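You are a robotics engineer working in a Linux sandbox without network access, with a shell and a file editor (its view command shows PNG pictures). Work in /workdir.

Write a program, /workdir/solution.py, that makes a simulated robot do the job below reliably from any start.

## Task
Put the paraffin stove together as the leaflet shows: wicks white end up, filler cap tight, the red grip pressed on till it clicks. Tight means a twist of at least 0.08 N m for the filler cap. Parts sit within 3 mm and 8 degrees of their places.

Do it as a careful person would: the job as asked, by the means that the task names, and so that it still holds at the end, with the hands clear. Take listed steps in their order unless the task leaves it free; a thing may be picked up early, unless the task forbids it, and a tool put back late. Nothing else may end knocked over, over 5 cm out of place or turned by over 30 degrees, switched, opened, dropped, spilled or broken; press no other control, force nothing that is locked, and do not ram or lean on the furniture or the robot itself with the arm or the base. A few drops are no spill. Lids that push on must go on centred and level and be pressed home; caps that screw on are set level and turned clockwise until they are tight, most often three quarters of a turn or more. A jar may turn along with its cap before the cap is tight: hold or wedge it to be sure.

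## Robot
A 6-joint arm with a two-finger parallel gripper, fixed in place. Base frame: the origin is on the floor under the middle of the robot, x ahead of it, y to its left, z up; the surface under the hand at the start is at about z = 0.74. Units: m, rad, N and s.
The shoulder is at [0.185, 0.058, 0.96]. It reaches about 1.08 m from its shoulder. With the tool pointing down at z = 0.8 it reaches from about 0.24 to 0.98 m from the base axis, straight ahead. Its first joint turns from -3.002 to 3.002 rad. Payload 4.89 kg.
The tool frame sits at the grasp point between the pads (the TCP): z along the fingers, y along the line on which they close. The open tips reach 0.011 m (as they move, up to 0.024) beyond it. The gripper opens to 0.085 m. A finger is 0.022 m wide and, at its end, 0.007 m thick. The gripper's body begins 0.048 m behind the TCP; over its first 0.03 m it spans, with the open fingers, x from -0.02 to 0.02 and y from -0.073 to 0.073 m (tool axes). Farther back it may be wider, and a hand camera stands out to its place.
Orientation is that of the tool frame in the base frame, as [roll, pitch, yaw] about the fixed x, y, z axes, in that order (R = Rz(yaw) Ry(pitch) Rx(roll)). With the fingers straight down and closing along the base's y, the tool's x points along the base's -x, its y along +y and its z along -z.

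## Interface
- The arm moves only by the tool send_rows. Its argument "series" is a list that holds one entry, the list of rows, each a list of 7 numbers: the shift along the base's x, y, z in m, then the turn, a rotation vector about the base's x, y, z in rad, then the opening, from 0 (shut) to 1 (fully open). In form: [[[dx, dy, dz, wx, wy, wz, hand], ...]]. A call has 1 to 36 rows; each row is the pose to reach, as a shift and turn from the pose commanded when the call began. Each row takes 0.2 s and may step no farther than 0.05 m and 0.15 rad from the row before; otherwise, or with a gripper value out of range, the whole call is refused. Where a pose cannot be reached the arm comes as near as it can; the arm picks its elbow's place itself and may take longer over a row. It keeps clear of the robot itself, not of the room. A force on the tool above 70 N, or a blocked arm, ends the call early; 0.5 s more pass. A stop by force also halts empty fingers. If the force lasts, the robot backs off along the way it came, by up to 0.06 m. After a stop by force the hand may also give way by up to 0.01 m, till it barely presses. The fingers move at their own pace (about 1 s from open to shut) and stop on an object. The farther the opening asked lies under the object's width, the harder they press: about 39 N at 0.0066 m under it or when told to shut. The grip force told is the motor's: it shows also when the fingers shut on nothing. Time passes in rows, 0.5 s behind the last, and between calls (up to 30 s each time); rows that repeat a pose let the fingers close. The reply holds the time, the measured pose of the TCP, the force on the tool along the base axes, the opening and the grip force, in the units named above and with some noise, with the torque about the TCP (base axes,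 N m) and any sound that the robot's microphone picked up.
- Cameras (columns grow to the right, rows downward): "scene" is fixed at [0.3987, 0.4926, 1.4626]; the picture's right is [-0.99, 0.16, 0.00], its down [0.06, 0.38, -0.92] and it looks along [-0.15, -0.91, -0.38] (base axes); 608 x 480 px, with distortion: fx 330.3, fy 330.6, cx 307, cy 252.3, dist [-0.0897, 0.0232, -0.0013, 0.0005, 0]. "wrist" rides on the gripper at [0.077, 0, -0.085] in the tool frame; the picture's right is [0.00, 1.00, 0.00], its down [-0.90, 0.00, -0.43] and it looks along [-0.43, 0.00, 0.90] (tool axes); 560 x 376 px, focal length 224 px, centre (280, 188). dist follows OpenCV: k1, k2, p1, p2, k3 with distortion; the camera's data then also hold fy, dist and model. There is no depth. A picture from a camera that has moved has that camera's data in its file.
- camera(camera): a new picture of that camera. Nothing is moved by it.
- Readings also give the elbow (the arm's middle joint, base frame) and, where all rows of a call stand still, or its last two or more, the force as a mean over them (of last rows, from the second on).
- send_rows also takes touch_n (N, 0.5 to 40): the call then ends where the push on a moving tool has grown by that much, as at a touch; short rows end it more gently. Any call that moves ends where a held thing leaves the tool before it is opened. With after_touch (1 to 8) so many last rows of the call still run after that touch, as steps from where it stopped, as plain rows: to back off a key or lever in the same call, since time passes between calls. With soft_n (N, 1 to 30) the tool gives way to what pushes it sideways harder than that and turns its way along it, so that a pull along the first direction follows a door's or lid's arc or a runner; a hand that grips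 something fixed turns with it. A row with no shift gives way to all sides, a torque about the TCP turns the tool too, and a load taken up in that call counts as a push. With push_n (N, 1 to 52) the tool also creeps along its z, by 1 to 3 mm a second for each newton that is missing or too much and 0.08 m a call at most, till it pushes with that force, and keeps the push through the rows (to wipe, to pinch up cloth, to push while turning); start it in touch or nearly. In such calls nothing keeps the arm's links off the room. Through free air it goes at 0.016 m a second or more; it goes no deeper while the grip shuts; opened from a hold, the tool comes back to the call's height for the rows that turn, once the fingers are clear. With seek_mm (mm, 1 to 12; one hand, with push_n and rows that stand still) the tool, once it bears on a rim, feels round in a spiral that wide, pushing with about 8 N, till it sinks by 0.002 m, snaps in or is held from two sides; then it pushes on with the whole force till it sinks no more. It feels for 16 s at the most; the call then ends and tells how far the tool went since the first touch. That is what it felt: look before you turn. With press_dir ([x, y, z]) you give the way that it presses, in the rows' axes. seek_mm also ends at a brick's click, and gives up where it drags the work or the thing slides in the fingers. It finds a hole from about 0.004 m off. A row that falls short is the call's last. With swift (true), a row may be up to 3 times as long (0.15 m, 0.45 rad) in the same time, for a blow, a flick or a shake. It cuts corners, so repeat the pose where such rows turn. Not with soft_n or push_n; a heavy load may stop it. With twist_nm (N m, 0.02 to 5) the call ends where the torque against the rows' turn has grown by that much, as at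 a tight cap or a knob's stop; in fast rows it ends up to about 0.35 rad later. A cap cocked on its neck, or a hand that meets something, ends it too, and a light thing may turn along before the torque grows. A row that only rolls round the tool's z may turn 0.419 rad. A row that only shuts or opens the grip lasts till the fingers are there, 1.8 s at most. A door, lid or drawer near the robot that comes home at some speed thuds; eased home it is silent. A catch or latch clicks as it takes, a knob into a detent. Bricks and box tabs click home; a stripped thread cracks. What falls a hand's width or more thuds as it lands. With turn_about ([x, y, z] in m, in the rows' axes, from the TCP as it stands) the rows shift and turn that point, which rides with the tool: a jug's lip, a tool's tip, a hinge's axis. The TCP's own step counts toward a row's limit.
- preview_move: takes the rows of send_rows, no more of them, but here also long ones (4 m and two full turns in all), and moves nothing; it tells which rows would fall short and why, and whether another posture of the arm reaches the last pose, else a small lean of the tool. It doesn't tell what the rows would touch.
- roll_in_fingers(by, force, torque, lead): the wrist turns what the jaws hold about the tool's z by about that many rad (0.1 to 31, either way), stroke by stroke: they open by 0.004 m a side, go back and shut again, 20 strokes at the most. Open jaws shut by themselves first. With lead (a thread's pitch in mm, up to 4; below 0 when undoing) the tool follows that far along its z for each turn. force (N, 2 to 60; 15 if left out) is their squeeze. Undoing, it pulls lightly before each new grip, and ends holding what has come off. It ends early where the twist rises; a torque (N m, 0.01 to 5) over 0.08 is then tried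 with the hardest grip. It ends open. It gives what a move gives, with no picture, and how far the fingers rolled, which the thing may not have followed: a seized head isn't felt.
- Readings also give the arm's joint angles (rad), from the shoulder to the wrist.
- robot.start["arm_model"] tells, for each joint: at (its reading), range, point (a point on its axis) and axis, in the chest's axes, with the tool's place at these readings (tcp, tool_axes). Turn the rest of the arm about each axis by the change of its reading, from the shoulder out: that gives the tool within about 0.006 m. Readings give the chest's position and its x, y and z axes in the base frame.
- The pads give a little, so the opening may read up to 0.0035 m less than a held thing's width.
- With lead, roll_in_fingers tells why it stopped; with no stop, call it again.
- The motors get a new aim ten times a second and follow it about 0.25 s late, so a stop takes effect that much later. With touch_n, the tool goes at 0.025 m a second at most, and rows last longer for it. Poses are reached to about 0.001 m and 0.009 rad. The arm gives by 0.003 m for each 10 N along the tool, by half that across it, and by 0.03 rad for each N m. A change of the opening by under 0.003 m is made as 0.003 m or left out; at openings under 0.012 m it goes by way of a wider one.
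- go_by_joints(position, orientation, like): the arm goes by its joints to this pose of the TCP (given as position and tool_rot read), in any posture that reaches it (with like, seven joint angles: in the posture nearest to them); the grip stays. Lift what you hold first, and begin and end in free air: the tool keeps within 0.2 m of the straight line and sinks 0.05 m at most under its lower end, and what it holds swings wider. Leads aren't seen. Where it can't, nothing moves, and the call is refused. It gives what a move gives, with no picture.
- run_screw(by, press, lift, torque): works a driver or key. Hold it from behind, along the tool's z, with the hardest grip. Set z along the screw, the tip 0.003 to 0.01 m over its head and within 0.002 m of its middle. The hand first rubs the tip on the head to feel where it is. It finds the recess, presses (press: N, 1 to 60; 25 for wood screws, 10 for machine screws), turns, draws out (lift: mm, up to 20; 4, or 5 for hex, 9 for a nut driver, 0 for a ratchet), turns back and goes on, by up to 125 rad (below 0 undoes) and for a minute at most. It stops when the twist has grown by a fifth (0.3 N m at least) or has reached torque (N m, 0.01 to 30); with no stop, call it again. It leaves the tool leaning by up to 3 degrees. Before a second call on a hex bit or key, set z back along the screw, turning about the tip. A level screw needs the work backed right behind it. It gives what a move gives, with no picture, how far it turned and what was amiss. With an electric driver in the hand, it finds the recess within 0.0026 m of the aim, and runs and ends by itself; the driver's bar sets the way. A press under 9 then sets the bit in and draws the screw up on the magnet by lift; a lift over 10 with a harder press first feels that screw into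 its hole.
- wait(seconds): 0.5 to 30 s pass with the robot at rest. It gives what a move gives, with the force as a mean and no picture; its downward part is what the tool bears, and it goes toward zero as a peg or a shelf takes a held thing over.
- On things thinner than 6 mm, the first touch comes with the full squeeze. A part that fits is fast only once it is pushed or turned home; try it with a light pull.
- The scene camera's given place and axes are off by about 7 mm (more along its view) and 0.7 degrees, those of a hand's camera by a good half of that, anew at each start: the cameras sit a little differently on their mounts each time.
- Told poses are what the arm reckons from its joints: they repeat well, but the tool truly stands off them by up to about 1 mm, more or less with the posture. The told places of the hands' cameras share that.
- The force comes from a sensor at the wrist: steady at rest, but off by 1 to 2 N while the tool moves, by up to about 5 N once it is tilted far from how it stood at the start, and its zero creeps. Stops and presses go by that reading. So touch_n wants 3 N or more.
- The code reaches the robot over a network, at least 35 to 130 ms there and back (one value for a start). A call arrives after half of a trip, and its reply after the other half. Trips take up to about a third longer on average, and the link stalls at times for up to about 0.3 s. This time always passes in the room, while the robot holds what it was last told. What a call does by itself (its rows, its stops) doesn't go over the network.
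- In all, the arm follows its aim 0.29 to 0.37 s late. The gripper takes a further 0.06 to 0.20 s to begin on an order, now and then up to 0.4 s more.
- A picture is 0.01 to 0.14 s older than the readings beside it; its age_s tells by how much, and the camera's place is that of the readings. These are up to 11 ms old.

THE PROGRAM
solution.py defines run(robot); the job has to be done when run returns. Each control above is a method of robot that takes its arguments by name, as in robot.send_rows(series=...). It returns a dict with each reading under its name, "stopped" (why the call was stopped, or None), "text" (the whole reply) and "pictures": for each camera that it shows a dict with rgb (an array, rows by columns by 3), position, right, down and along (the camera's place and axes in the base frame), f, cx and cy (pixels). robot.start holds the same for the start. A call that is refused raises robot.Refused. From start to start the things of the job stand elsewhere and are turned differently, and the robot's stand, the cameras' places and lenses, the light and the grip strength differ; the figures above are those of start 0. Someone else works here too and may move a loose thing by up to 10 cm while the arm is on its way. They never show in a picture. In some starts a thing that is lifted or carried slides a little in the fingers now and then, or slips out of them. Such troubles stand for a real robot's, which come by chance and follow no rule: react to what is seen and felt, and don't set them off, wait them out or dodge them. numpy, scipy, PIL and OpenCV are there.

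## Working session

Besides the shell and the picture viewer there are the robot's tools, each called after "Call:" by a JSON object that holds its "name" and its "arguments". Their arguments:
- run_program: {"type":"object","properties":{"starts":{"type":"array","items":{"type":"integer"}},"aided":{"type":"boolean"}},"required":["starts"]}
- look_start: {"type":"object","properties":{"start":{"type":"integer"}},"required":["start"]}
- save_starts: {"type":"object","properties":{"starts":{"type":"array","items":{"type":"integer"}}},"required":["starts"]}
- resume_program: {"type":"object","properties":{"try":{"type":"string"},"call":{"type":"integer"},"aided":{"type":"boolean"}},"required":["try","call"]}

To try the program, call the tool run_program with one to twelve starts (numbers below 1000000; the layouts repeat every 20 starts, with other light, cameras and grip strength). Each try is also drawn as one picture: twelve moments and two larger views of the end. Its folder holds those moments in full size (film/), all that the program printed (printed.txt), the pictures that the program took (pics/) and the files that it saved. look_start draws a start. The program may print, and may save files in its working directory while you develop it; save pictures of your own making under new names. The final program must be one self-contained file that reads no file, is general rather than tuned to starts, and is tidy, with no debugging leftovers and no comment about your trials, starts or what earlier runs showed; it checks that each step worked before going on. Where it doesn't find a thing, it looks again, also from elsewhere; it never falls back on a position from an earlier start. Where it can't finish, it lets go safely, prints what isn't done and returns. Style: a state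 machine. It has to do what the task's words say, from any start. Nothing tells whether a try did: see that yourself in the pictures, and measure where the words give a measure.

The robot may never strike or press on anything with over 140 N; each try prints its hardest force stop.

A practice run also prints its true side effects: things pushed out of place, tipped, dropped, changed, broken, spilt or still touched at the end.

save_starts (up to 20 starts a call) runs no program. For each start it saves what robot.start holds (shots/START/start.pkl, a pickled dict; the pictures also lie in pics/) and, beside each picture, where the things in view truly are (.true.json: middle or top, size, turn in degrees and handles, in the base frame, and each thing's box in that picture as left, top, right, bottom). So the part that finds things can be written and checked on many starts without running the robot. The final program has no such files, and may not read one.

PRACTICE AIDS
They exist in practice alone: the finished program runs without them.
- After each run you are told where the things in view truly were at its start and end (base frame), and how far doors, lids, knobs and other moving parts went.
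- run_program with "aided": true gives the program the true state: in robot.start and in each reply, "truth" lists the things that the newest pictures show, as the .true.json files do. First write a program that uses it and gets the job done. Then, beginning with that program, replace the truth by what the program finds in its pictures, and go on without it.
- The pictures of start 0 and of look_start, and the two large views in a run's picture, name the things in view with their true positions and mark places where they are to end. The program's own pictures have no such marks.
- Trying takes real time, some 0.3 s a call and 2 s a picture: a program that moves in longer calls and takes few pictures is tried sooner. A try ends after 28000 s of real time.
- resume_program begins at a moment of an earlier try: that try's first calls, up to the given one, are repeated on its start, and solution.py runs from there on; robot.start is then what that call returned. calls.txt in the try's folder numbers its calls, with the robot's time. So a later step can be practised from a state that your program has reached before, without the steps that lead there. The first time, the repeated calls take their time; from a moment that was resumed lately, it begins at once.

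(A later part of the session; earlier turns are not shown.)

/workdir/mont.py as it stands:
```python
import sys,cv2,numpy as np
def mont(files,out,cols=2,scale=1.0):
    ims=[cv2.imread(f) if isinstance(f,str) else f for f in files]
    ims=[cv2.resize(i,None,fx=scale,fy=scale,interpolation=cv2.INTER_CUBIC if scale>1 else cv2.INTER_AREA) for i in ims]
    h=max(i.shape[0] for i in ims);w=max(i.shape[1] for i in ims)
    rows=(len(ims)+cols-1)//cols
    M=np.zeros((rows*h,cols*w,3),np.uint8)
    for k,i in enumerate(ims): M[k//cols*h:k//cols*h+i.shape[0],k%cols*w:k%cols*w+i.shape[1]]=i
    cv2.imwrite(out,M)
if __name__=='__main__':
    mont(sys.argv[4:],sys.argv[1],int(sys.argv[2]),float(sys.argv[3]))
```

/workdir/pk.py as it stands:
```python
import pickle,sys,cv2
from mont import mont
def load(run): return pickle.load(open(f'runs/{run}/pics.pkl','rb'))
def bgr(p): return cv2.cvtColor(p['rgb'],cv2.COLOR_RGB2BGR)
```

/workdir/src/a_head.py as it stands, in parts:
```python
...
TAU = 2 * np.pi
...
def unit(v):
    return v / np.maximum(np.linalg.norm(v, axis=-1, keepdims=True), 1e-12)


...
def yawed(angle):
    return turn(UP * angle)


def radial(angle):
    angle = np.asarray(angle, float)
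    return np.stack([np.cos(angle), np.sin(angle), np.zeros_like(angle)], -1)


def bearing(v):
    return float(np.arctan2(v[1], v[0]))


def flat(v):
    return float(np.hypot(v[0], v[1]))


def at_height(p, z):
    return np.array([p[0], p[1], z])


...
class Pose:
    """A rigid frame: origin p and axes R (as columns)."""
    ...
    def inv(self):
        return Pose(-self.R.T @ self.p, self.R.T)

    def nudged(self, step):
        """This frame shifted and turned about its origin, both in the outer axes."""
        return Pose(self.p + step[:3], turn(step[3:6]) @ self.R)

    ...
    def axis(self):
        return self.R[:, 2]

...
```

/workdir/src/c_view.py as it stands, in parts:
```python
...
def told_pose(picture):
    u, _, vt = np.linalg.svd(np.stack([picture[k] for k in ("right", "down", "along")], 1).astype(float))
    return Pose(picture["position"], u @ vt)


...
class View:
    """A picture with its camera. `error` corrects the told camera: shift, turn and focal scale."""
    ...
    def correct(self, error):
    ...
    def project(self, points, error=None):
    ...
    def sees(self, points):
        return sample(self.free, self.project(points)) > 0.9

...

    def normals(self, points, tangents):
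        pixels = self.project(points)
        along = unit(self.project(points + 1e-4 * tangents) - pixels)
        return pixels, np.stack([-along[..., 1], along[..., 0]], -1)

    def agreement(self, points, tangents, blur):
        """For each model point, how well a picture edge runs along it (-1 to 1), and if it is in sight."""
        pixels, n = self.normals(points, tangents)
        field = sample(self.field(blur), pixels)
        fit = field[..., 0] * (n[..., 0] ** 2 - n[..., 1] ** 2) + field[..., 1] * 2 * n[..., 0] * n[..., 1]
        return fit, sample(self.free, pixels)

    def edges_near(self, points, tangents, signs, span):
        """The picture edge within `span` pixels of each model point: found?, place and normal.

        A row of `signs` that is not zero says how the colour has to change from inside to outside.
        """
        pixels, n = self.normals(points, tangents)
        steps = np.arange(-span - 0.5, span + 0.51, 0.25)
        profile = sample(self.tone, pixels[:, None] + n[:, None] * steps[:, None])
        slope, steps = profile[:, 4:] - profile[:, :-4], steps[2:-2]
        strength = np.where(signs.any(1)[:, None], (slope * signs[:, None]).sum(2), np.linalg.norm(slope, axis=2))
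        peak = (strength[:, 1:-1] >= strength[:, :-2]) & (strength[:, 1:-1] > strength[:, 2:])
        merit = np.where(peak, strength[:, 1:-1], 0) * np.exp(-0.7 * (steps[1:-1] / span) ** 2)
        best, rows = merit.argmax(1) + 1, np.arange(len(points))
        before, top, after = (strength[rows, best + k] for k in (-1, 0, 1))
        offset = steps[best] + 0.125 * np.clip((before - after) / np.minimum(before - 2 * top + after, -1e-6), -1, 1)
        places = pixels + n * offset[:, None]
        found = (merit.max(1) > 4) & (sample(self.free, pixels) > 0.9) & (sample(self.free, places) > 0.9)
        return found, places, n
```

View /workdir/v/a.png

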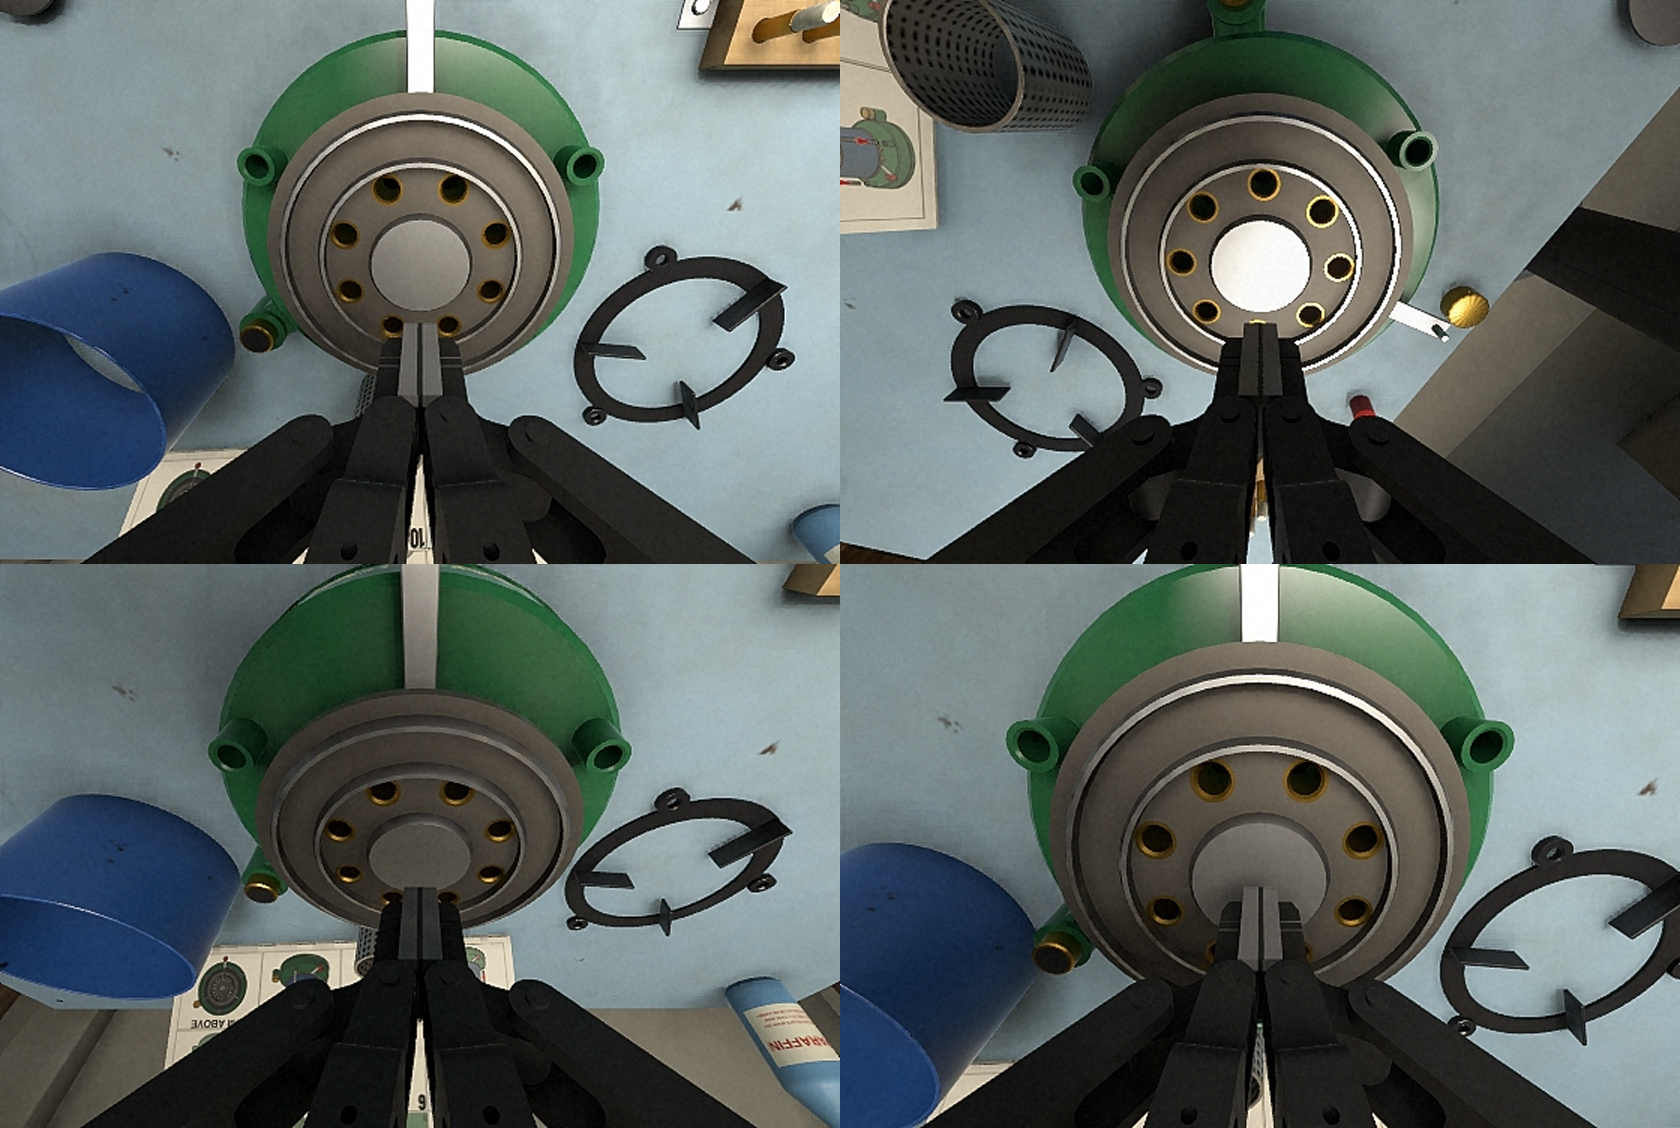

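```bash
cd /workdir; cat > src/d_shapes.py <<'EOF'


# ---------------------------------------------------------------- shapes

PLAIN = (0, 0, 0)
FROM_BRASS = (-0.3, -0.3, 0.9)
TO_GREEN = (-0.8, 0.5, -0.3)
FROM_GREEN = (0.7, 0.0, 0.7)
FROM_DARK = (0.58, 0.58, 0.58)


def drum(radius, foot, top, bore=-1.0, at=(0, 0)):
    """An upright cylinder or tube."""
    return [at[0], at[1], radius, bore, foot, top]


def circle(radius, z, at=(0, 0), change=PLAIN):
    """Edge points (place, tangent, change of colour outward) round a level circle."""
    count = int(np.clip(TAU * radius / 0.004, 20, 72))
    angles = np.arange(count) * TAU / count
    return np.hstack([at_height(at, z) + radius * radial(angles), radial(angles + np.pi / 2),
                      np.tile(change, (count, 1))])


def border(corners, change=PLAIN, step=0.004):
    """Edge points along a run of straight lines."""
    rows = []
    for a, b in zip(np.array(corners[:-1], float), np.array(corners[1:], float)):
        count = int(np.ceil(np.linalg.norm(b - a) / step))
        rows += [[*(a + (b - a) * (k + 0.5) / count), *unit(b - a), *change] for k in range(count)]
    return np.array(rows)


def spun(edges, angles):
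    """Copies of edge points, turned about the upright axis."""
    return [np.hstack([edges[:, :3] @ yawed(a).T, edges[:, 3:6] @ yawed(a).T, edges[:, 6:]]) for a in angles]


class Shape:
    """A thing in its own frame, whose origin is the middle of its foot.

    `walls` are drums whose sides show as edges; `bulk` are further drums that only take up room.
    """

    def __init__(self, edges, walls=(), bulk=()):
        self.edges = np.vstack(edges)
        self.walls = np.array(walls, float).reshape(-1, 6)
        self.drums = np.vstack([self.walls, np.array(bulk, float).reshape(-1, 6)])
        self.height = self.drums[:, 5].max()
        self.radius = (np.hypot(self.drums[:, 0], self.drums[:, 1]) + self.drums[:, 2]).max()

    def outline(self, eye):
        """The edge points in sight from `eye`, with the silhouettes of the walls."""
        rows = [self.edges]
        for x, y, radius, _, foot, top in self.walls:
            toward = eye - [x, y, 0]
            if flat(toward) > 1.3 * radius:
                for side in (-1, 1):
                    rim = [x, y, 0] + radius * radial(bearing(toward) + side * np.arccos(radius / flat(toward)))
                    rows.append(border([at_height(rim, z) for z in (foot, top)[::side]], step=0.003))
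        rows = np.vstack(rows)
        return rows[~self.hides(eye, rows[:, :3])]

    def hides(self, eye, points, margin=-0.0004):
        radius, bore, foot, top = self.drums[:, 2:].T
        ray, start = (eye - points)[:, None], points[:, None, :2] - self.drums[:, :2]
        rise = np.where(abs(ray[..., 2]) < 1e-6, 1e-6, ray[..., 2])
        first, last = np.sort([np.clip((z - points[:, 2:]) / rise, 0, 1) for z in (foot - margin, top + margin)], 0)
        closest = np.clip(-(ray[..., :2] * start).sum(2) / ((ray[..., :2] ** 2).sum(2) + 1e-12), first, last)
        near, *ends = (np.linalg.norm(start + t[..., None] * ray[..., :2], axis=2) for t in (closest, first, last))
        return ((last > first) & (near < radius + margin) & (np.maximum(*ends) > bore - margin)).any(1)

    def distance(self, points):
        """How far each point is from the bulk."""
        radius, bore, foot, top = self.drums[:, 2:].T
        out, z = np.linalg.norm(points[:, None, :2] - self.drums[:, :2], axis=2), points[:, 2:]
        across, along = np.maximum(out - radius, bore - out), np.maximum(foot - z, z - top)
        outside = np.hypot(np.maximum(across, 0), np.maximum(along, 0))
        return (outside + np.minimum(np.maximum(across, along), 0)).min(1)


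def sleeve(radius, height, wall):
    return Shape([circle(radius, height), circle(radius - wall, height), circle(radius, 0), circle(radius - wall, 0)],
                 [drum(radius, 0, height, radius - wall)])


THIRDS = np.arange(3) * TAU / 3
TUBES = 0.045 * radial((np.arange(8) + 0.5) * TAU / 8)
SOCKETS = 0.103 * radial(THIRDS + np.pi)
NECK = 0.137 * radial(TAU / 3)
PIN = np.array([0.135, 0, 0])
PLATE, BOSS, SOCKET_TOP, NECK_TOP, PIN_TOP, LEVER_TOP = 0.09, 0.096, 0.076, 0.0675, 0.081, 0.069

STOVE = Shape(
    [circle(0.0863, PLATE, change=TO_GREEN), circle(0.0273, BOSS), circle(0.0123, 0.065, NECK),
     *[circle(0.0087, PLATE, at, FROM_BRASS) for at in TUBES],
     *[circle(0.006, SOCKET_TOP, at, FROM_DARK) for at in SOCKETS],
     *[circle(0.0095, SOCKET_TOP, at) for at in SOCKETS],
     border([(0.095, -0.007, LEVER_TOP), (0.142, -0.007, LEVER_TOP), (0.142, 0.007, LEVER_TOP),
             (0.095, 0.007, LEVER_TOP)])],
    bulk=[drum(0.12, 0, 0.055), drum(0.0863, 0.055, PLATE), drum(0.0273, PLATE, BOSS),
          drum(0.057, PLATE, BOSS, 0.054), drum(0.078, PLATE, BOSS, 0.075),
          drum(0.016, 0, 0.055, at=NECK), drum(0.012, 0.055, 0.065, at=NECK),
          drum(0.003, LEVER_TOP, PIN_TOP, at=PIN), drum(0.007, LEVER_TOP - 0.003, LEVER_TOP, at=PIN),
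          *[drum(0.0095, 0.05, SOCKET_TOP, at=at) for at in SOCKETS]])
CAP = Shape([circle(0.017, 0.013), circle(0.017, 0)], [drum(0.017, 0, 0.013)])
GRIP = Shape([circle(0.011, 0.024), circle(0.011, 0)], [drum(0.011, 0, 0.024)])
WICK = Shape([circle(0.0055, 0.059), circle(0.0055, 0.044), circle(0.0055, 0)], [drum(0.0055, 0, 0.059)])
SMALL_SLEEVE = sleeve(0.033, 0.075, 0.003)
LARGE_SLEEVE = sleeve(0.061, 0.08, 0.003)
SHIELD = sleeve(0.082, 0.098, 0.003)
SPREADER = Shape([circle(0.037, 0.01), circle(0.0075, 0.026)], [drum(0.0075, 0.01, 0.026)],
                 [drum(0.037, 0.007, 0.01), drum(0.028, 0, 0.007)])
POST = Shape([circle(0.009, 0.138), circle(0.00525, 0)], [drum(0.00525, 0, 0.134)],
             [drum(0.009, 0.134, 0.138), drum(0.003, 0.138, 0.152)])
EYES = 0.103 * radial(THIRDS + np.pi)
RING = Shape(
    [circle(0.093, 0.004), circle(0.078, 0.004), *[circle(0.0105, 0.004, at) for at in EYES],
     *[circle(0.0045, 0.004, at) for at in EYES],
     *spun(border([(0.047, 0, 0.004), (0.047, 0, 0.021), (0.093, 0, 0.021), (0.093, 0, 0.004)]), THIRDS)],
    bulk=[drum(0.093, 0, 0.004, 0.078), *[drum(0.0105, 0, 0.004, 0.0045, at) for at in EYES],
          *[drum(0.002, 0.004, 0.021, at=r * radial(a)) for a in THIRDS for r in np.arange(0.049, 0.092, 0.006)]])
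EOF
cat > src/e_fit.py <<'EOF'


# ---------------------------------------------------------------- fitting shapes to pictures

def in_sight(shape, pose, view, others=()):
    """The shape's edge points that the view can see; `others` are (shape, pose) pairs that may hide them."""
    edges = shape.outline(pose.inv()(view.camera.p))
    points = pose(edges[:, :3])
    clear = view.sees(points)
    for other, place in others:
        back = place.inv()
        clear[clear] &= ~other.hides(back(view.camera.p), back(points[clear]))
    return edges[clear]


class Fit:
    """The pose that lays a shape's edges onto those in the pictures.

    `slack` says how far the pose may be off (shift and turn, in the frame `axes`), and `play` how far the
    camera may be. `support` is the share of the edges in sight that the pictures bear out.
    """

    def __init__(self, shape, pose, views, slack, others=(), axes=np.eye(3), play=np.zeros(7), spans=(5, 3, 2, 1.5)):
        self.shape, self.first, self.views, self.axes = shape, pose, views, axes
        self.scale = np.concatenate([slack, play])
        self.state = np.zeros(13)
        for span in spans:
            self.match(span, others)
            self.solve(span)
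        misses = abs(self.misses(self.state))
        self.support = float((misses < 0.9).sum() / max(self.count, 12))

    def unpack(self, state):
        step = state * self.scale
        pose = self.first.nudged(np.concatenate([self.axes @ step[:3], self.axes @ step[3:6]]))
        return pose, step[6:]

    def match(self, span, others):
        self.pairs, self.count = [], 0
        self.pose, self.change = self.unpack(self.state)
        for view in self.views:
            edges = in_sight(self.shape, self.pose, view, others)
            if len(edges):
                found, places, normals = view.edges_near(self.pose(edges[:, :3]), edges[:, 3:6] @ self.pose.R.T,
                                                         edges[:, 6:], span, view.error + self.change)
                self.pairs.append((view, edges[found, :3], places[found], normals[found]))
                self.count += len(edges)

    def misses(self, state):
        pose, change = self.unpack(state)
        return np.concatenate([[]] + [((view.project(pose(points), view.error + change) - places) * normals).sum(1)
                                      for view, points, places, normals in self.pairs])

    def solve(self, span):
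        """Robust least squares; neighbouring edge points err alike, so each counts for little."""
        free = np.flatnonzero(self.scale)
        misses = self.misses(self.state)
        slopes = np.stack([(self.misses(self.state + 0.01 * np.eye(13)[k]) - misses) / 0.01 for k in free], 1)
        step = np.zeros(len(free))
        for width in np.linspace(0.5, 0.25, 6) * span:
            weights = 1.5 / (1 + ((misses + slopes @ step) / width) ** 2)
            normal = slopes.T @ (slopes * weights[:, None]) + np.eye(len(free))
            step = -np.linalg.solve(normal, slopes.T @ (weights * misses) + self.state[free])
        self.state[free] += step
        self.pose, self.change = self.unpack(self.state)
EOF
python3 - <<'EOF'
s=open('/workdir/src/c_view.py').read()
s=s.replace('''    def normals(self, points, tangents):
        pixels = self.project(points)
        along = unit(self.project(points + 1e-4 * tangents) - pixels)''','''    def normals(self, points, tangents, error=None):
        pixels = self.project(points, error)
        along = unit(self.project(points + 1e-4 * tangents, error) - pixels)''')
s=s.replace("def edges_near(self, points, tangents, signs, span):","def edges_near(self, points, tangents, signs, span, error=None):")
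s=s.replace('''        pixels, n = self.normals(points, tangents)
        steps''','''        pixels, n = self.normals(points, tangents, error)
        steps''')
open('/workdir/src/c_view.py','w').write(s)
EOF
cat > dev.py <<'EOF'
import glob,pickle,json,time
for f in sorted(glob.glob('/workdir/src/[a-z]_*.py')): exec(compile(open(f).read(),f,'exec'))
from pk import *
np.set_printoptions(precision=4,suppress=True,linewidth=200)
TB=yawed(-np.pi/4)
def overlay(view,items,scale=3,box=None,mask=False,gain=1.0,others=()):
    im=cv2.resize(np.clip(view.picture['rgb'][...,::-1]*gain,0,255).astype(np.uint8),None,fx=scale,fy=scale,interpolation=cv2.INTER_CUBIC)
    allp=[]
    if mask:
        m=cv2.resize(view.free,None,fx=scale,fy=scale,interpolation=cv2.INTER_NEAREST)<.5
        im[m]=im[m]*.8+np.array([40,0,40])
    for sh,po in items:
        e=in_sight(sh,po,view,others)
        px=view.project(po(e[:,:3]));allp.append(view.project(po(sh.edges[:,:3])))
        for q in px: cv2.circle(im,tuple(np.round(((q+.5)*scale-.5)*4).astype(int).tolist()),4,(255,0,255),-1,cv2.LINE_AA,2)
    if box:
        a=np.vstack(allp);c=((a.min(0)+a.max(0))/2+.5)*scale
        im=cv2.getRectSubPix(im,(box,box),(float(round(c[0]))+.5,float(round(c[1]))+.5))
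    return im
def views_of(run,err=np.zeros(7)):
    out=[]
    for p in load(run):
        if 'tool' in p: t=Pose(*p['tool']);g=p['gap']
        else:
            t=told_pose(p)@MOUNT1.inv();g=p.get('gap',0.085)
        out.append(View(p,err,t,g))
    return out
_st=pickle.load(open('/workdir/shots/1/start.pkl','rb'))
MOUNT1=Pose(_st['position'],Rotation.from_euler('xyz',_st['tool_rot']).as_matrix()).inv()@told_pose(_st['pictures']['wrist'])
def truth(s):
    T={}
    for c in ('scene','wrist'):
        for t in json.load(open(f'/workdir/shots/{s}/pics/000_{c}.true.json'))['things']:
            T.setdefault(t['name'],{})[tuple(t['centre'])]=t
    return {k:list(v.values()) for k,v in T.items()}
def stove_truth(s):
    W=np.mean([t['centre'] for t in truth(s)['stove wick']],0)
    return Pose(at_height(W+TB@[.14,-.25,0],.74),yawed(.75*np.pi))
CAL1=np.array([-0.0034,0.005,-0.0007,0.0065,0.0041,-0.0019,0.002])
EOF
cat > t1.py <<'EOF'
exec(open('dev.py').read())
ims=[]
for s in (4,5,6,7,10,19):
    V=views_of(f'007_start{s}');S=stove_truth(s)
    t=time.time()
    f=Fit(STOVE,S,V[3:4],[.01,.01,0,0,0,.03],spans=(8,6,4,3))
    f=Fit(STOVE,S,[V[0]]+V[3:],[.01,.01,0,0,0,.03],play=[.005]*3+[.008]*3+[.005],spans=(10,8,6,4,3,2,1.5,1.5))
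    print(s,len(truth(s)['stove wick']),TB.T@(f.pose.p-S.p),f.pose.yaw-S.yaw,f.change,round(f.support,2),round(time.time()-t,2),V[0].picture['f'])
    for v in V: v.correct(f.change)
    if s in (4,10): ims+=[overlay(V[i],[(STOVE,f.pose)],3,mask=True) for i in (3,)]
mont(ims,'v/a.png',1,.8)
EOF
python3 t1.py
```

```text
4 8 [ 0.0014 -0.0008  0.    ] -0.002459524268977553 [ 0.0012  0.0028 -0.0029 -0.0029  0.0067  0.0009  0.0001] 0.72 0.13 224.2
5 8 [-0.0011 -0.0013  0.    ] -0.0027802219901191805 [-0.0016 -0.0025  0.0016 -0.0034  0.0026  0.0023  0.0003] 0.71 0.15 224.2
6 8 [0.0014 0.0008 0.    ] 0.0033088665846041643 [ 0.0006 -0.0001 -0.0044  0.0077  0.0016 -0.0054  0.0042] 0.62 0.14 224.2
7 8 [-0.0013  0.0009  0.    ] 0.0005865825627755505 [ 0.0016 -0.0009 -0.0037 -0.0053  0.0046  0.0001  0.0015] 0.63 0.14 224.2
10 8 [-0.0009 -0.0015  0.    ] -0.0018338709533778363 [ 0.0004  0.0008  0.0069  0.0042 -0.0011 -0.0007  0.0029] 0.75 0.15 224.2
19 8 [-0.0014 -0.0003  0.    ] 0.0061308397919814794 [ 0.0028 -0.0012  0.0062 -0.0016  0.0008 -0.0002  0.0019] 0.65 0.14 224.2
```

View /workdir/v/a.png

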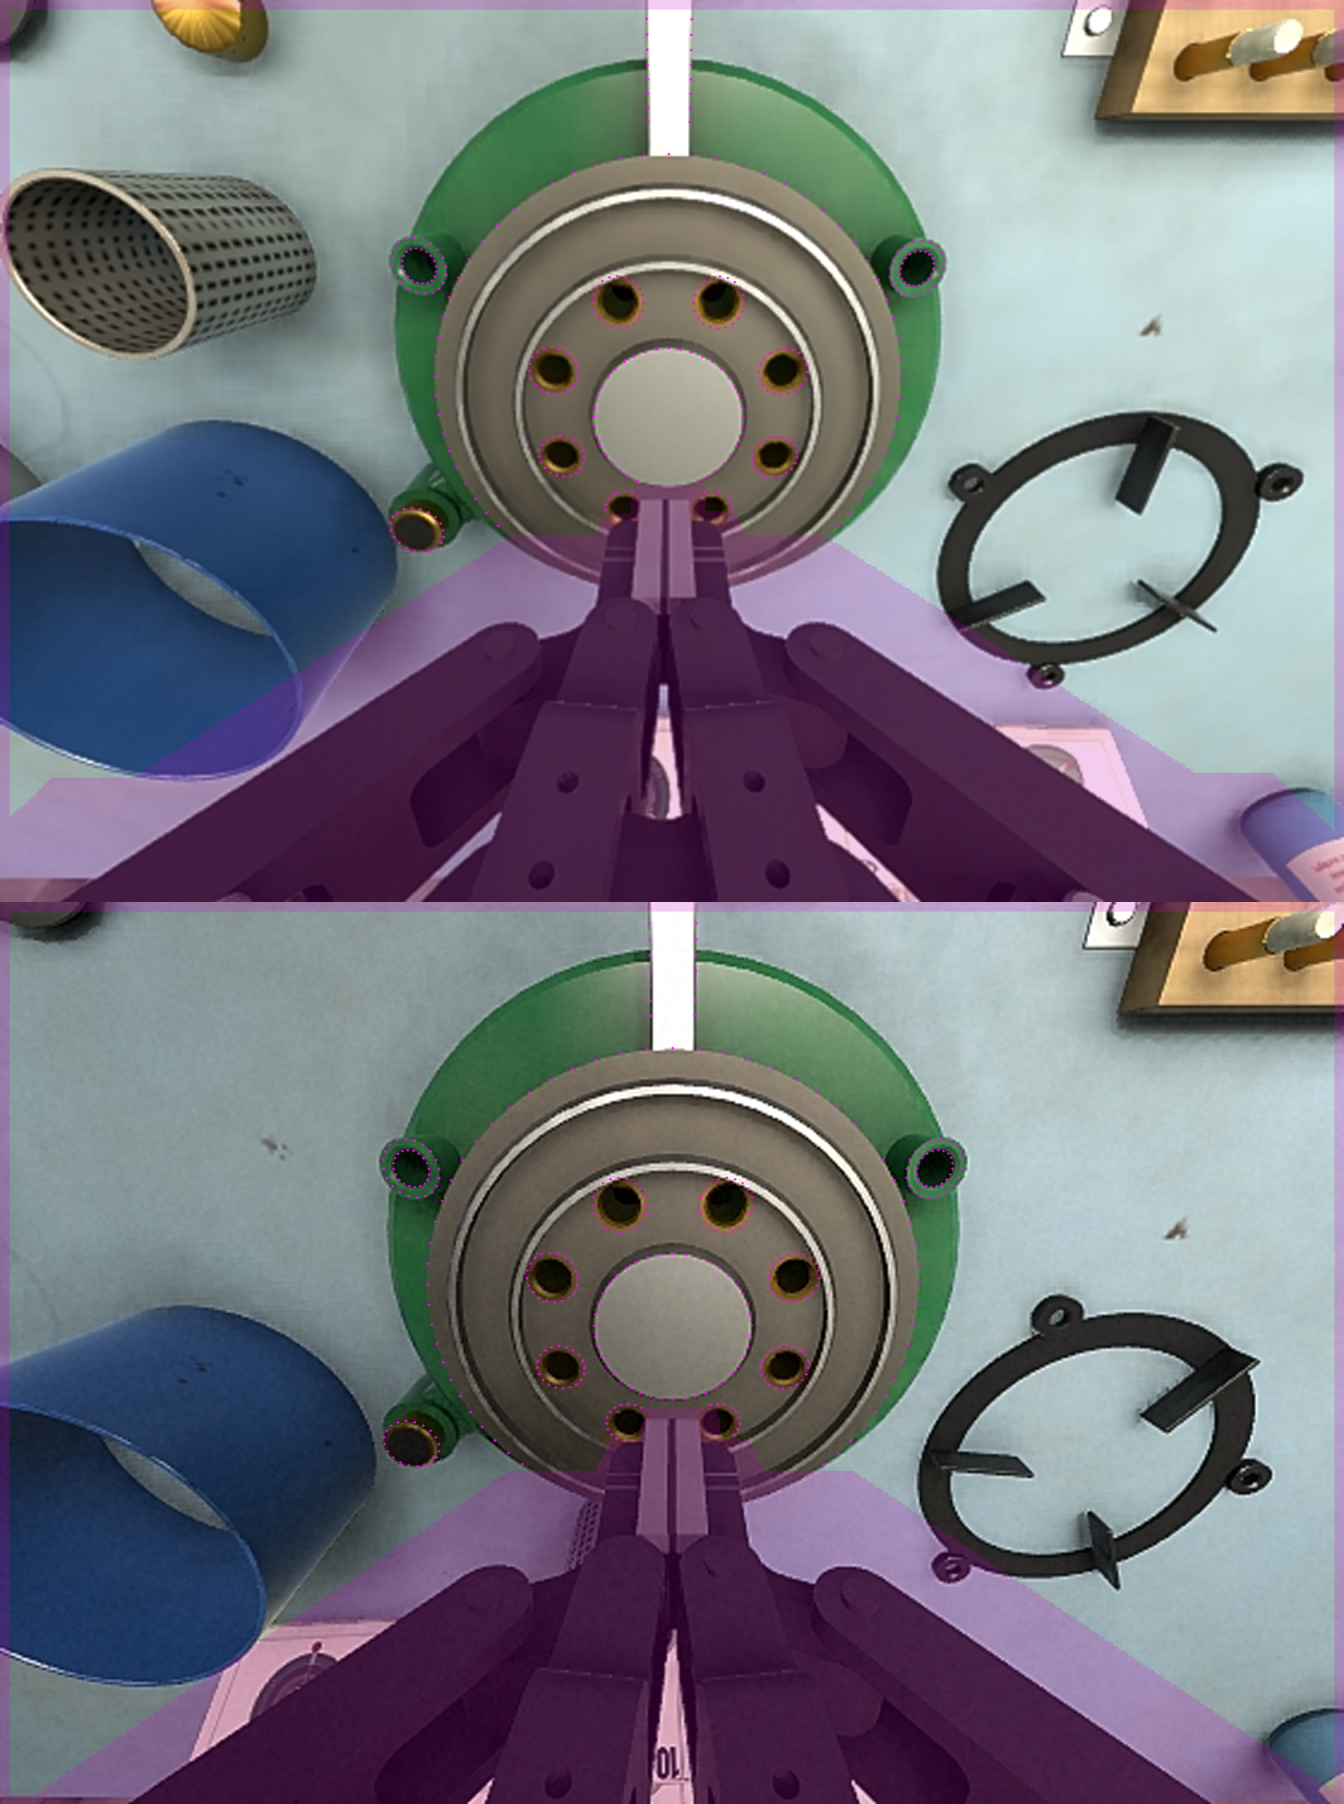

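```bash
cd /workdir; cat >> dev.py <<'EOF'
def measure(name,obs,make,x0,shape=None,spans=(2,1.5,1.2,1.0),sig=None):
    """obs: list of (view,pose); make(x)->edges"""
    x=np.array(x0,float);sig=np.ones(len(x))*.01 if sig is None else np.array(sig)
    for span in spans:
        pairs=[];n=0
        for v,po in obs:
            e=make(x);keep=v.sees(po(e[:,:3]))
            if shape is not None: keep&=~shape.hides(po.inv()(v.camera.p),e[:,:3],-.0012)
            if not keep.any(): continue
            ok,pl,no=v.edges_near(po(e[:,:3]),e[:,3:6]@po.R.T,e[:,6:],span)
            pairs.append((v,po,ok&keep,pl,no));n+=keep.sum()
        def res(y):
            e=make(y);return np.concatenate([((v.project(po(e[:,:3]))-pl)*no).sum(1)[ok] for v,po,ok,pl,no in pairs]+[(y-x0)/sig])
        r=least_squares(res,x,loss='cauchy',f_scale=.4,x_scale=.001,diff_step=None);x=r.x
    print(f'{name:14s}',np.round(x*1000,2),'med %.2f'%np.median(abs(r.fun)),'sup %.2f'%((abs(r.fun)<.6).sum()/n),n)
    return x
def circ(r,z,at=(0,0),change=PLAIN,n=48):
    a=np.arange(n)*TAU/n
    return np.hstack([at_height(at,z)+r*radial(a),radial(a+np.pi/2),np.tile(change,(n,1))])
def seg(a,b,change=PLAIN,n=12):
    a=np.array(a,float);b=np.array(b,float);s=(np.arange(n)+.5)[:,None]/n
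    return np.hstack([a+(b-a)*s,np.tile(unit(b-a),(n,1)),np.tile(change,(n,1))])
def calibrated(s):
    V=views_of(f'007_start{s}');S=stove_truth(s)
    f=Fit(STOVE,S,[V[0]]+V[3:],[.01,.01,0,0,0,.03],play=[.005]*3+[.008]*3+[.005],spans=(10,8,6,4,3,2,1.5,1.5))
    for v in V: v.correct(f.change)
    return V,f
EOF
cat > t2.py <<'EOF'
exec(open('dev.py').read())
obs=[]
for s in (4,5,6,7,10,19):
    V,f=calibrated(s);obs+=[(v,f.pose) for v in V[3:]]
m=lambda *a,**k: measure(a[0],obs,*a[1:],shape=STOVE,**k)
m('plate',lambda x:circ(x[0],x[1],x[2:],TO_GREEN,96),[.0863,.09,0,0])
m('boss',lambda x:circ(x[0],x[1],x[2:]),[.0273,.096,0,0])
m('tubes',lambda x:np.vstack([circ(x[0],x[1],t/.045*x[2],FROM_BRASS,20) for t in TUBES]),[.0087,.09,.045])
m('tubes in',lambda x:np.vstack([circ(x[0],x[1],t/.045*x[2],(.8,.5,0),20) for t in TUBES]),[.006,.087,.045])
for r in (.057,.054,.078,.075):
  m('rib',lambda x:circ(x[0],x[1],(0,0),np.array(FROM_DARK)*(-1 if r in(.057,.078) else 1),96),[r,.096])
m('sock in',lambda x:np.vstack([circ(x[0],x[1],t/.103*x[2],FROM_DARK,20) for t in SOCKETS]),[.006,.076,.103])
m('sock out',lambda x:np.vstack([circ(x[0],x[1],t/.103*x[2],PLAIN,20) for t in SOCKETS]),[.0105,.076,.103])
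m('neck',lambda x:circ(x[0],x[1],x[2:],(-.8,0,.3)),[.0123,.065,*NECK[:2]])
m('neck in',lambda x:circ(x[0],x[1],x[2:],(.8,.5,0)),[.009,.0675,*NECK[:2]])
m('lever',lambda x:np.vstack([seg((.095,-x[0],x[1]),(.14,-x[0],x[1]),-np.array(FROM_DARK)),seg((.14,x[0],x[1]),(.095,x[0],x[1]),-np.array(FROM_DARK))]),[.007,.069])
m('tank',lambda x:circ(x[0],x[1],(0,0),FROM_GREEN,96),[.118,.05],spans=(5,3,2,1.5))
EOF
python3 t2.py
cat > t3.py <<'EOF'
exec(open('dev.py').read())
B=views_of('005_start1',CAL1);C=views_of('006_start1',CAL1)
mont([bgr(v.picture) for v in B[4:]],'v/a.png',5,.6)
mont([bgr(v.picture) for v in C[4:]],'v/b.png',7,.45)
EOF
python3 t3.py
```

```text
plate          [86.19 90.17 -0.01  0.02] med 0.20 sup 0.71 2129
boss           [27.46 95.92 -0.04  0.03] med 0.19 sup 0.93 1277
tubes          [ 7.84 91.13 45.2 ] med 0.33 sup 0.48 3916
tubes in       [ 6. 87. 45.] med 0.00 sup inf 0
rib            [55.68 96.07] med 0.19 sup 0.96 2256
rib            [53.1  95.76] med 0.24 sup 0.86 2260
rib            [76.61 96.17] med 0.20 sup 0.93 2138
rib            [74.12 95.77] med 0.25 sup 0.87 2170
sock in        [  5.96  76.03 103.06] med 0.26 sup 0.81 1200
sock out       [  9.99  76.83 102.97] med 0.24 sup 0.81 1200
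neck           [ 12.68  65.63 -68.7  118.96] med 0.28 sup 0.51 1187
neck in        [  9.55  66.99 -68.77 118.82] med 0.26 sup 0.78 1162
lever          [ 6.7  67.43] med 0.26 sup 0.86 525
tank           [118.  50.] med 0.00 sup inf 0<string>:54: RuntimeWarning: divide by zero encountered in scalar divide
```

View /workdir/v/a.png

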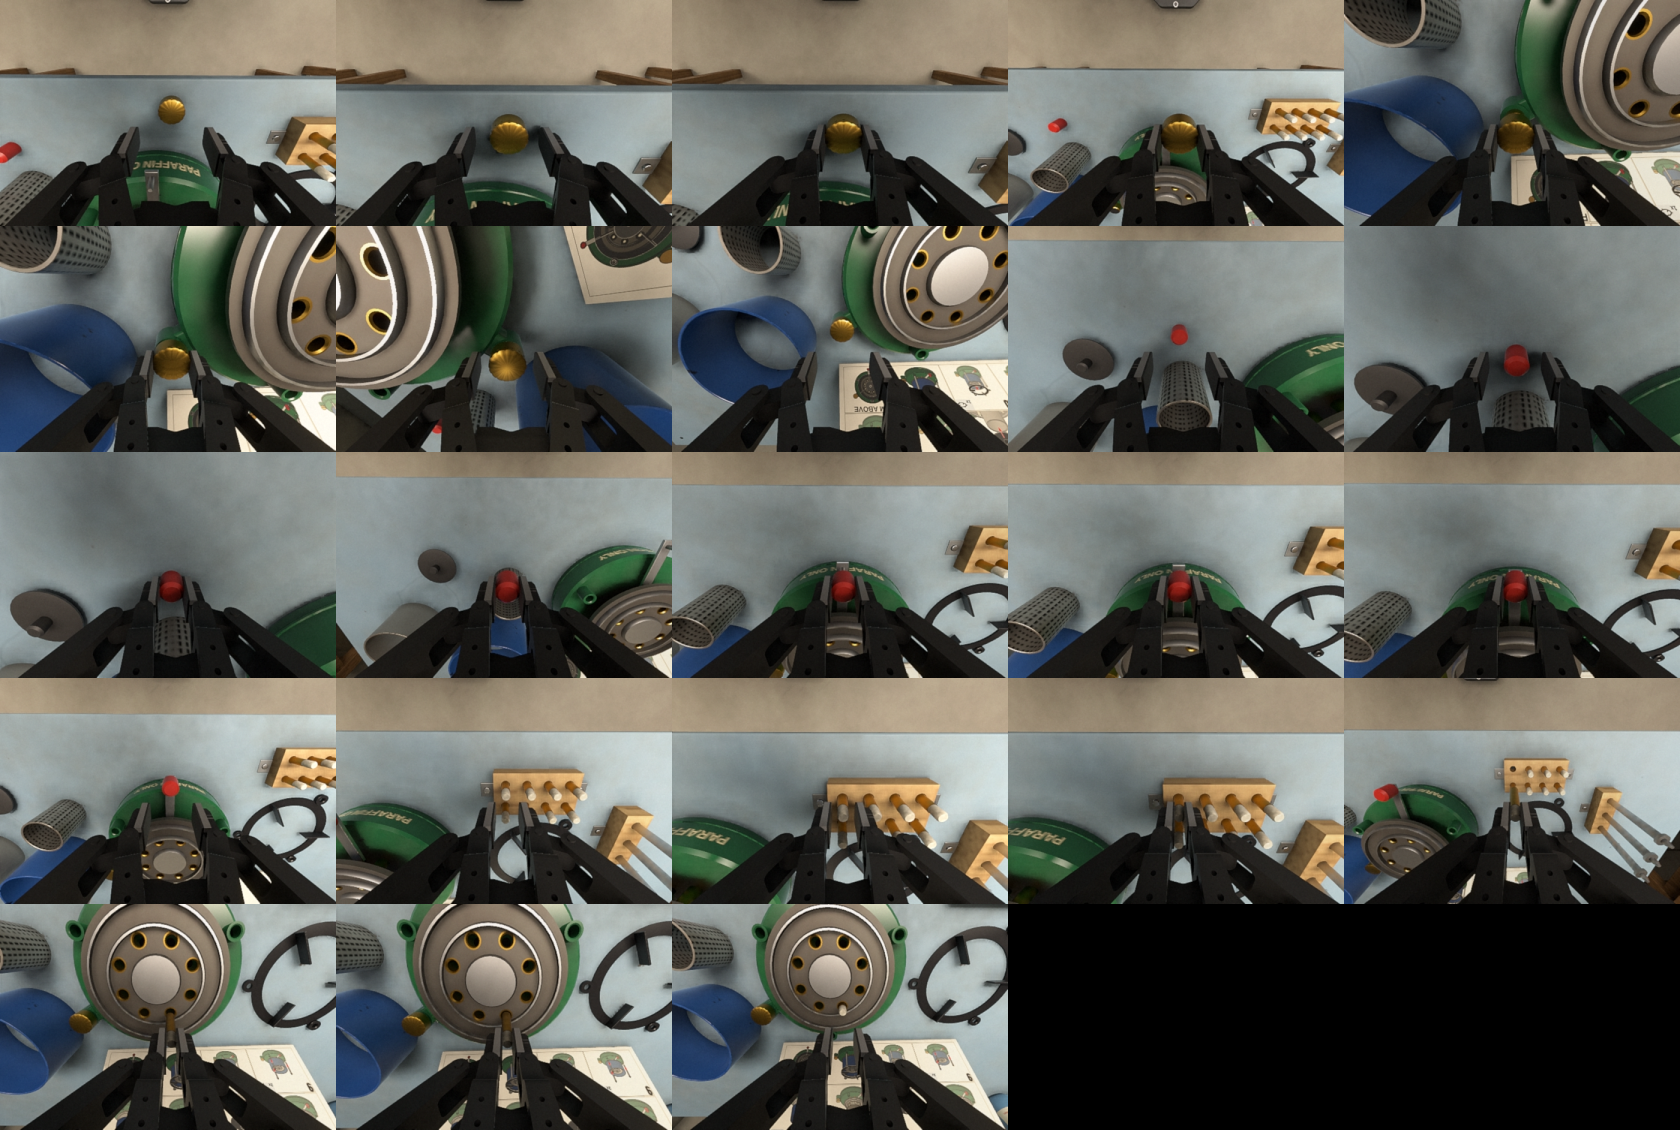

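View /workdir/v/b.png

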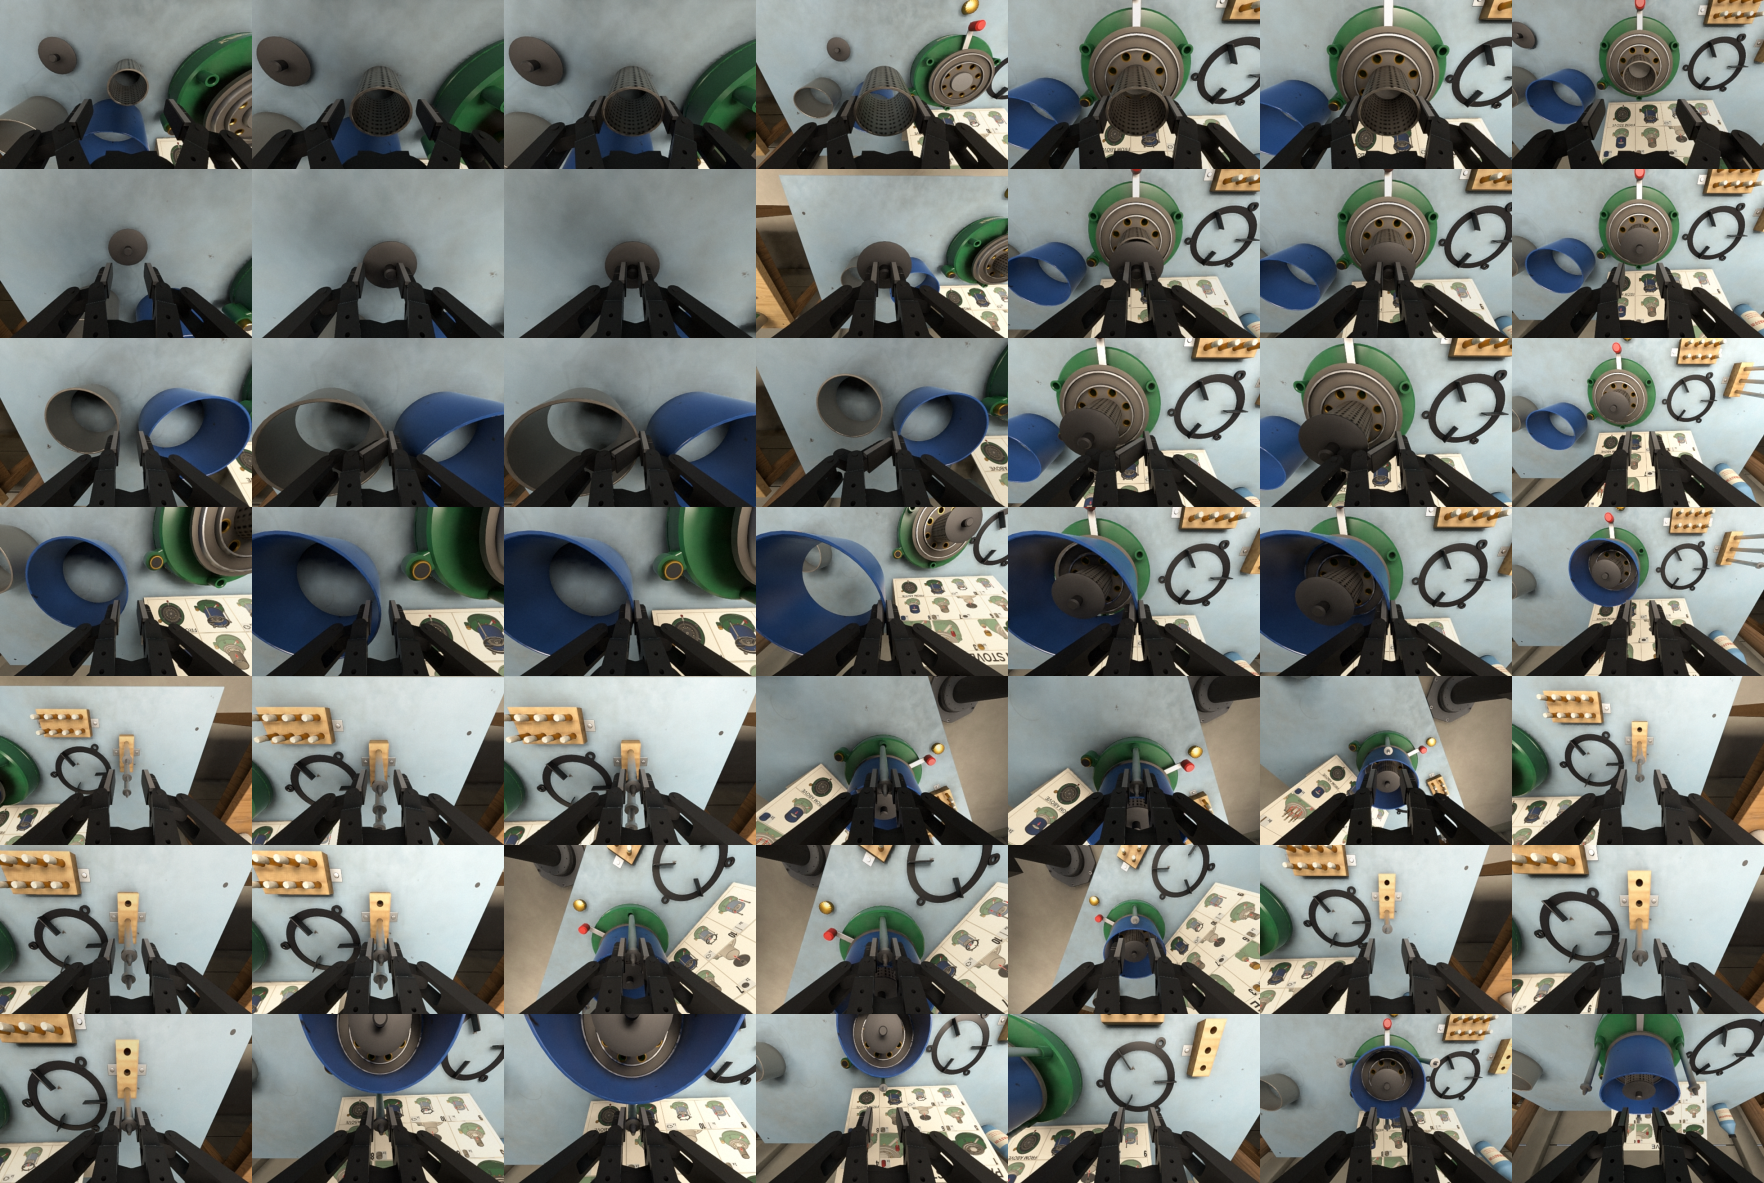

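```bash
cd /workdir; python3 - <<'EOF'
s=open('src/d_shapes.py').read()
a=s.index('STOVE = Shape(');b=s.index('CAP = Shape')
s=s[:a]+'''STOVE = Shape(
    [circle(0.0862, PLATE, change=TO_GREEN), circle(0.0275, BOSS), circle(0.0095, 0.067, NECK, TO_BRASS),
     circle(0.0557, BOSS, change=TO_DARK), circle(0.0531, BOSS, change=FROM_DARK),
     circle(0.0766, BOSS, change=TO_DARK), circle(0.0741, BOSS, change=FROM_DARK),
     *[circle(0.0083, PLATE, at, FROM_BRASS) for at in TUBES],
     *[circle(0.006, SOCKET_TOP, at, FROM_DARK) for at in SOCKETS],
     *[circle(0.01, SOCKET_TOP, at) for at in SOCKETS],
     border([(0.095, -0.0067, LEVER_TOP), (0.142, -0.0067, LEVER_TOP), (0.142, 0.0067, LEVER_TOP),
             (0.095, 0.0067, LEVER_TOP)], TO_DARK)],
    bulk=[drum(0.12, 0, 0.045), drum(0.1, 0.045, 0.06), drum(0.0862, 0.06, PLATE), drum(0.0275, PLATE, BOSS),
          drum(0.0557, PLATE, BOSS, 0.0531), drum(0.0766, PLATE, BOSS, 0.0741),
          drum(0.016, 0, 0.055, at=NECK), drum(0.012, 0.055, 0.065, at=NECK),
          drum(0.003, LEVER_TOP, PIN_TOP, at=PIN), drum(0.007, LEVER_TOP - 0.003, LEVER_TOP, at=PIN),
          *[drum(0.01, 0.045, SOCKET_TOP, at=at) for at in SOCKETS]])
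'''+s[b:]
s=s.replace("FROM_DARK = (0.58, 0.58, 0.58)","FROM_DARK = (0.58, 0.58, 0.58)\nTO_DARK = (-0.58, -0.58, -0.58)\nTO_BRASS = (0.85, 0.4, -0.3)")
s=s.replace("0.081, 0.069","0.081, 0.0675")
s=s.replace("FROM_BRASS = (-0.3, -0.3, 0.9)","FROM_BRASS = (-0.6, -0.15, 0.75)")
open('src/d_shapes.py','w').write(s)
EOF
python3 t1.py; python3 t2.py 2>&1 | head -13
cat > t3.py <<'EOF'
exec(open('dev.py').read())
ims=[]
for s,i in ((4,7),(10,7),(19,6)):
    V,f=calibrated(s);ims.append(overlay(V[i],[(STOVE,f.pose)],5)[350:1200,800:2000])
mont(ims,'v/a.png',2,.7)
EOF
python3 t3.py
```

```text
4 8 [ 0.0014 -0.0007  0.    ] -0.001847520550259496 [ 0.0012  0.0029 -0.0025 -0.0023  0.007   0.0004 -0.0013] 0.92 0.24 224.2
5 8 [-0.0011 -0.0013  0.    ] -0.0028806856998473407 [-0.0016 -0.0024  0.002  -0.003   0.003   0.0025 -0.0013] 0.91 0.25 224.2
6 8 [0.0014 0.0008 0.    ] 0.0004622171454267132 [ 0.0008 -0.     -0.0039  0.0082  0.0003 -0.0026  0.0014] 0.88 0.25 224.2
7 8 [-0.0012  0.0009  0.    ] -0.008790978299041186 [ 0.0024 -0.0007 -0.0036 -0.0043  0.0008  0.0083  0.001 ] 0.88 0.24 224.2
10 8 [-0.0009 -0.0016  0.    ] -0.0008259207716245776 [ 0.0004  0.0008  0.0076  0.004  -0.001  -0.0019 -0.0003] 0.9 0.24 224.2
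19 8 [-0.0013 -0.0003  0.    ] 0.008564601019369178 [ 0.0026 -0.0011  0.0064 -0.0012  0.0024 -0.0023  0.0007] 0.89 0.23 224.2
<string>:54: RuntimeWarning: divide by zero encountered in scalar divide
plate          [86.16 90.14 -0.02  0.01] med 0.21 sup 0.70 2131
boss           [27.45 95.91 -0.02  0.02] med 0.19 sup 0.93 1274
tubes          [ 8.44 89.83 45.02] med 0.30 sup 0.63 3904
tubes in       [ 6. 87. 45.] med 0.00 sup inf 0
rib            [55.66 96.05] med 0.19 sup 0.95 2255
rib            [53.09 95.75] med 0.23 sup 0.89 2259
rib            [76.57 96.16] med 0.20 sup 0.92 2138
rib            [74.1  95.77] med 0.23 sup 0.91 2173
sock in        [  5.96  75.98 103.06] med 0.26 sup 0.83 1200
sock out       [  9.99  76.81 102.94] med 0.23 sup 0.82 1200
neck           [ 12.69  65.61 -68.68 118.97] med 0.29 sup 0.50 1184
neck in        [  9.54  66.78 -68.82 118.9 ] med 0.26 sup 0.78 1161
```

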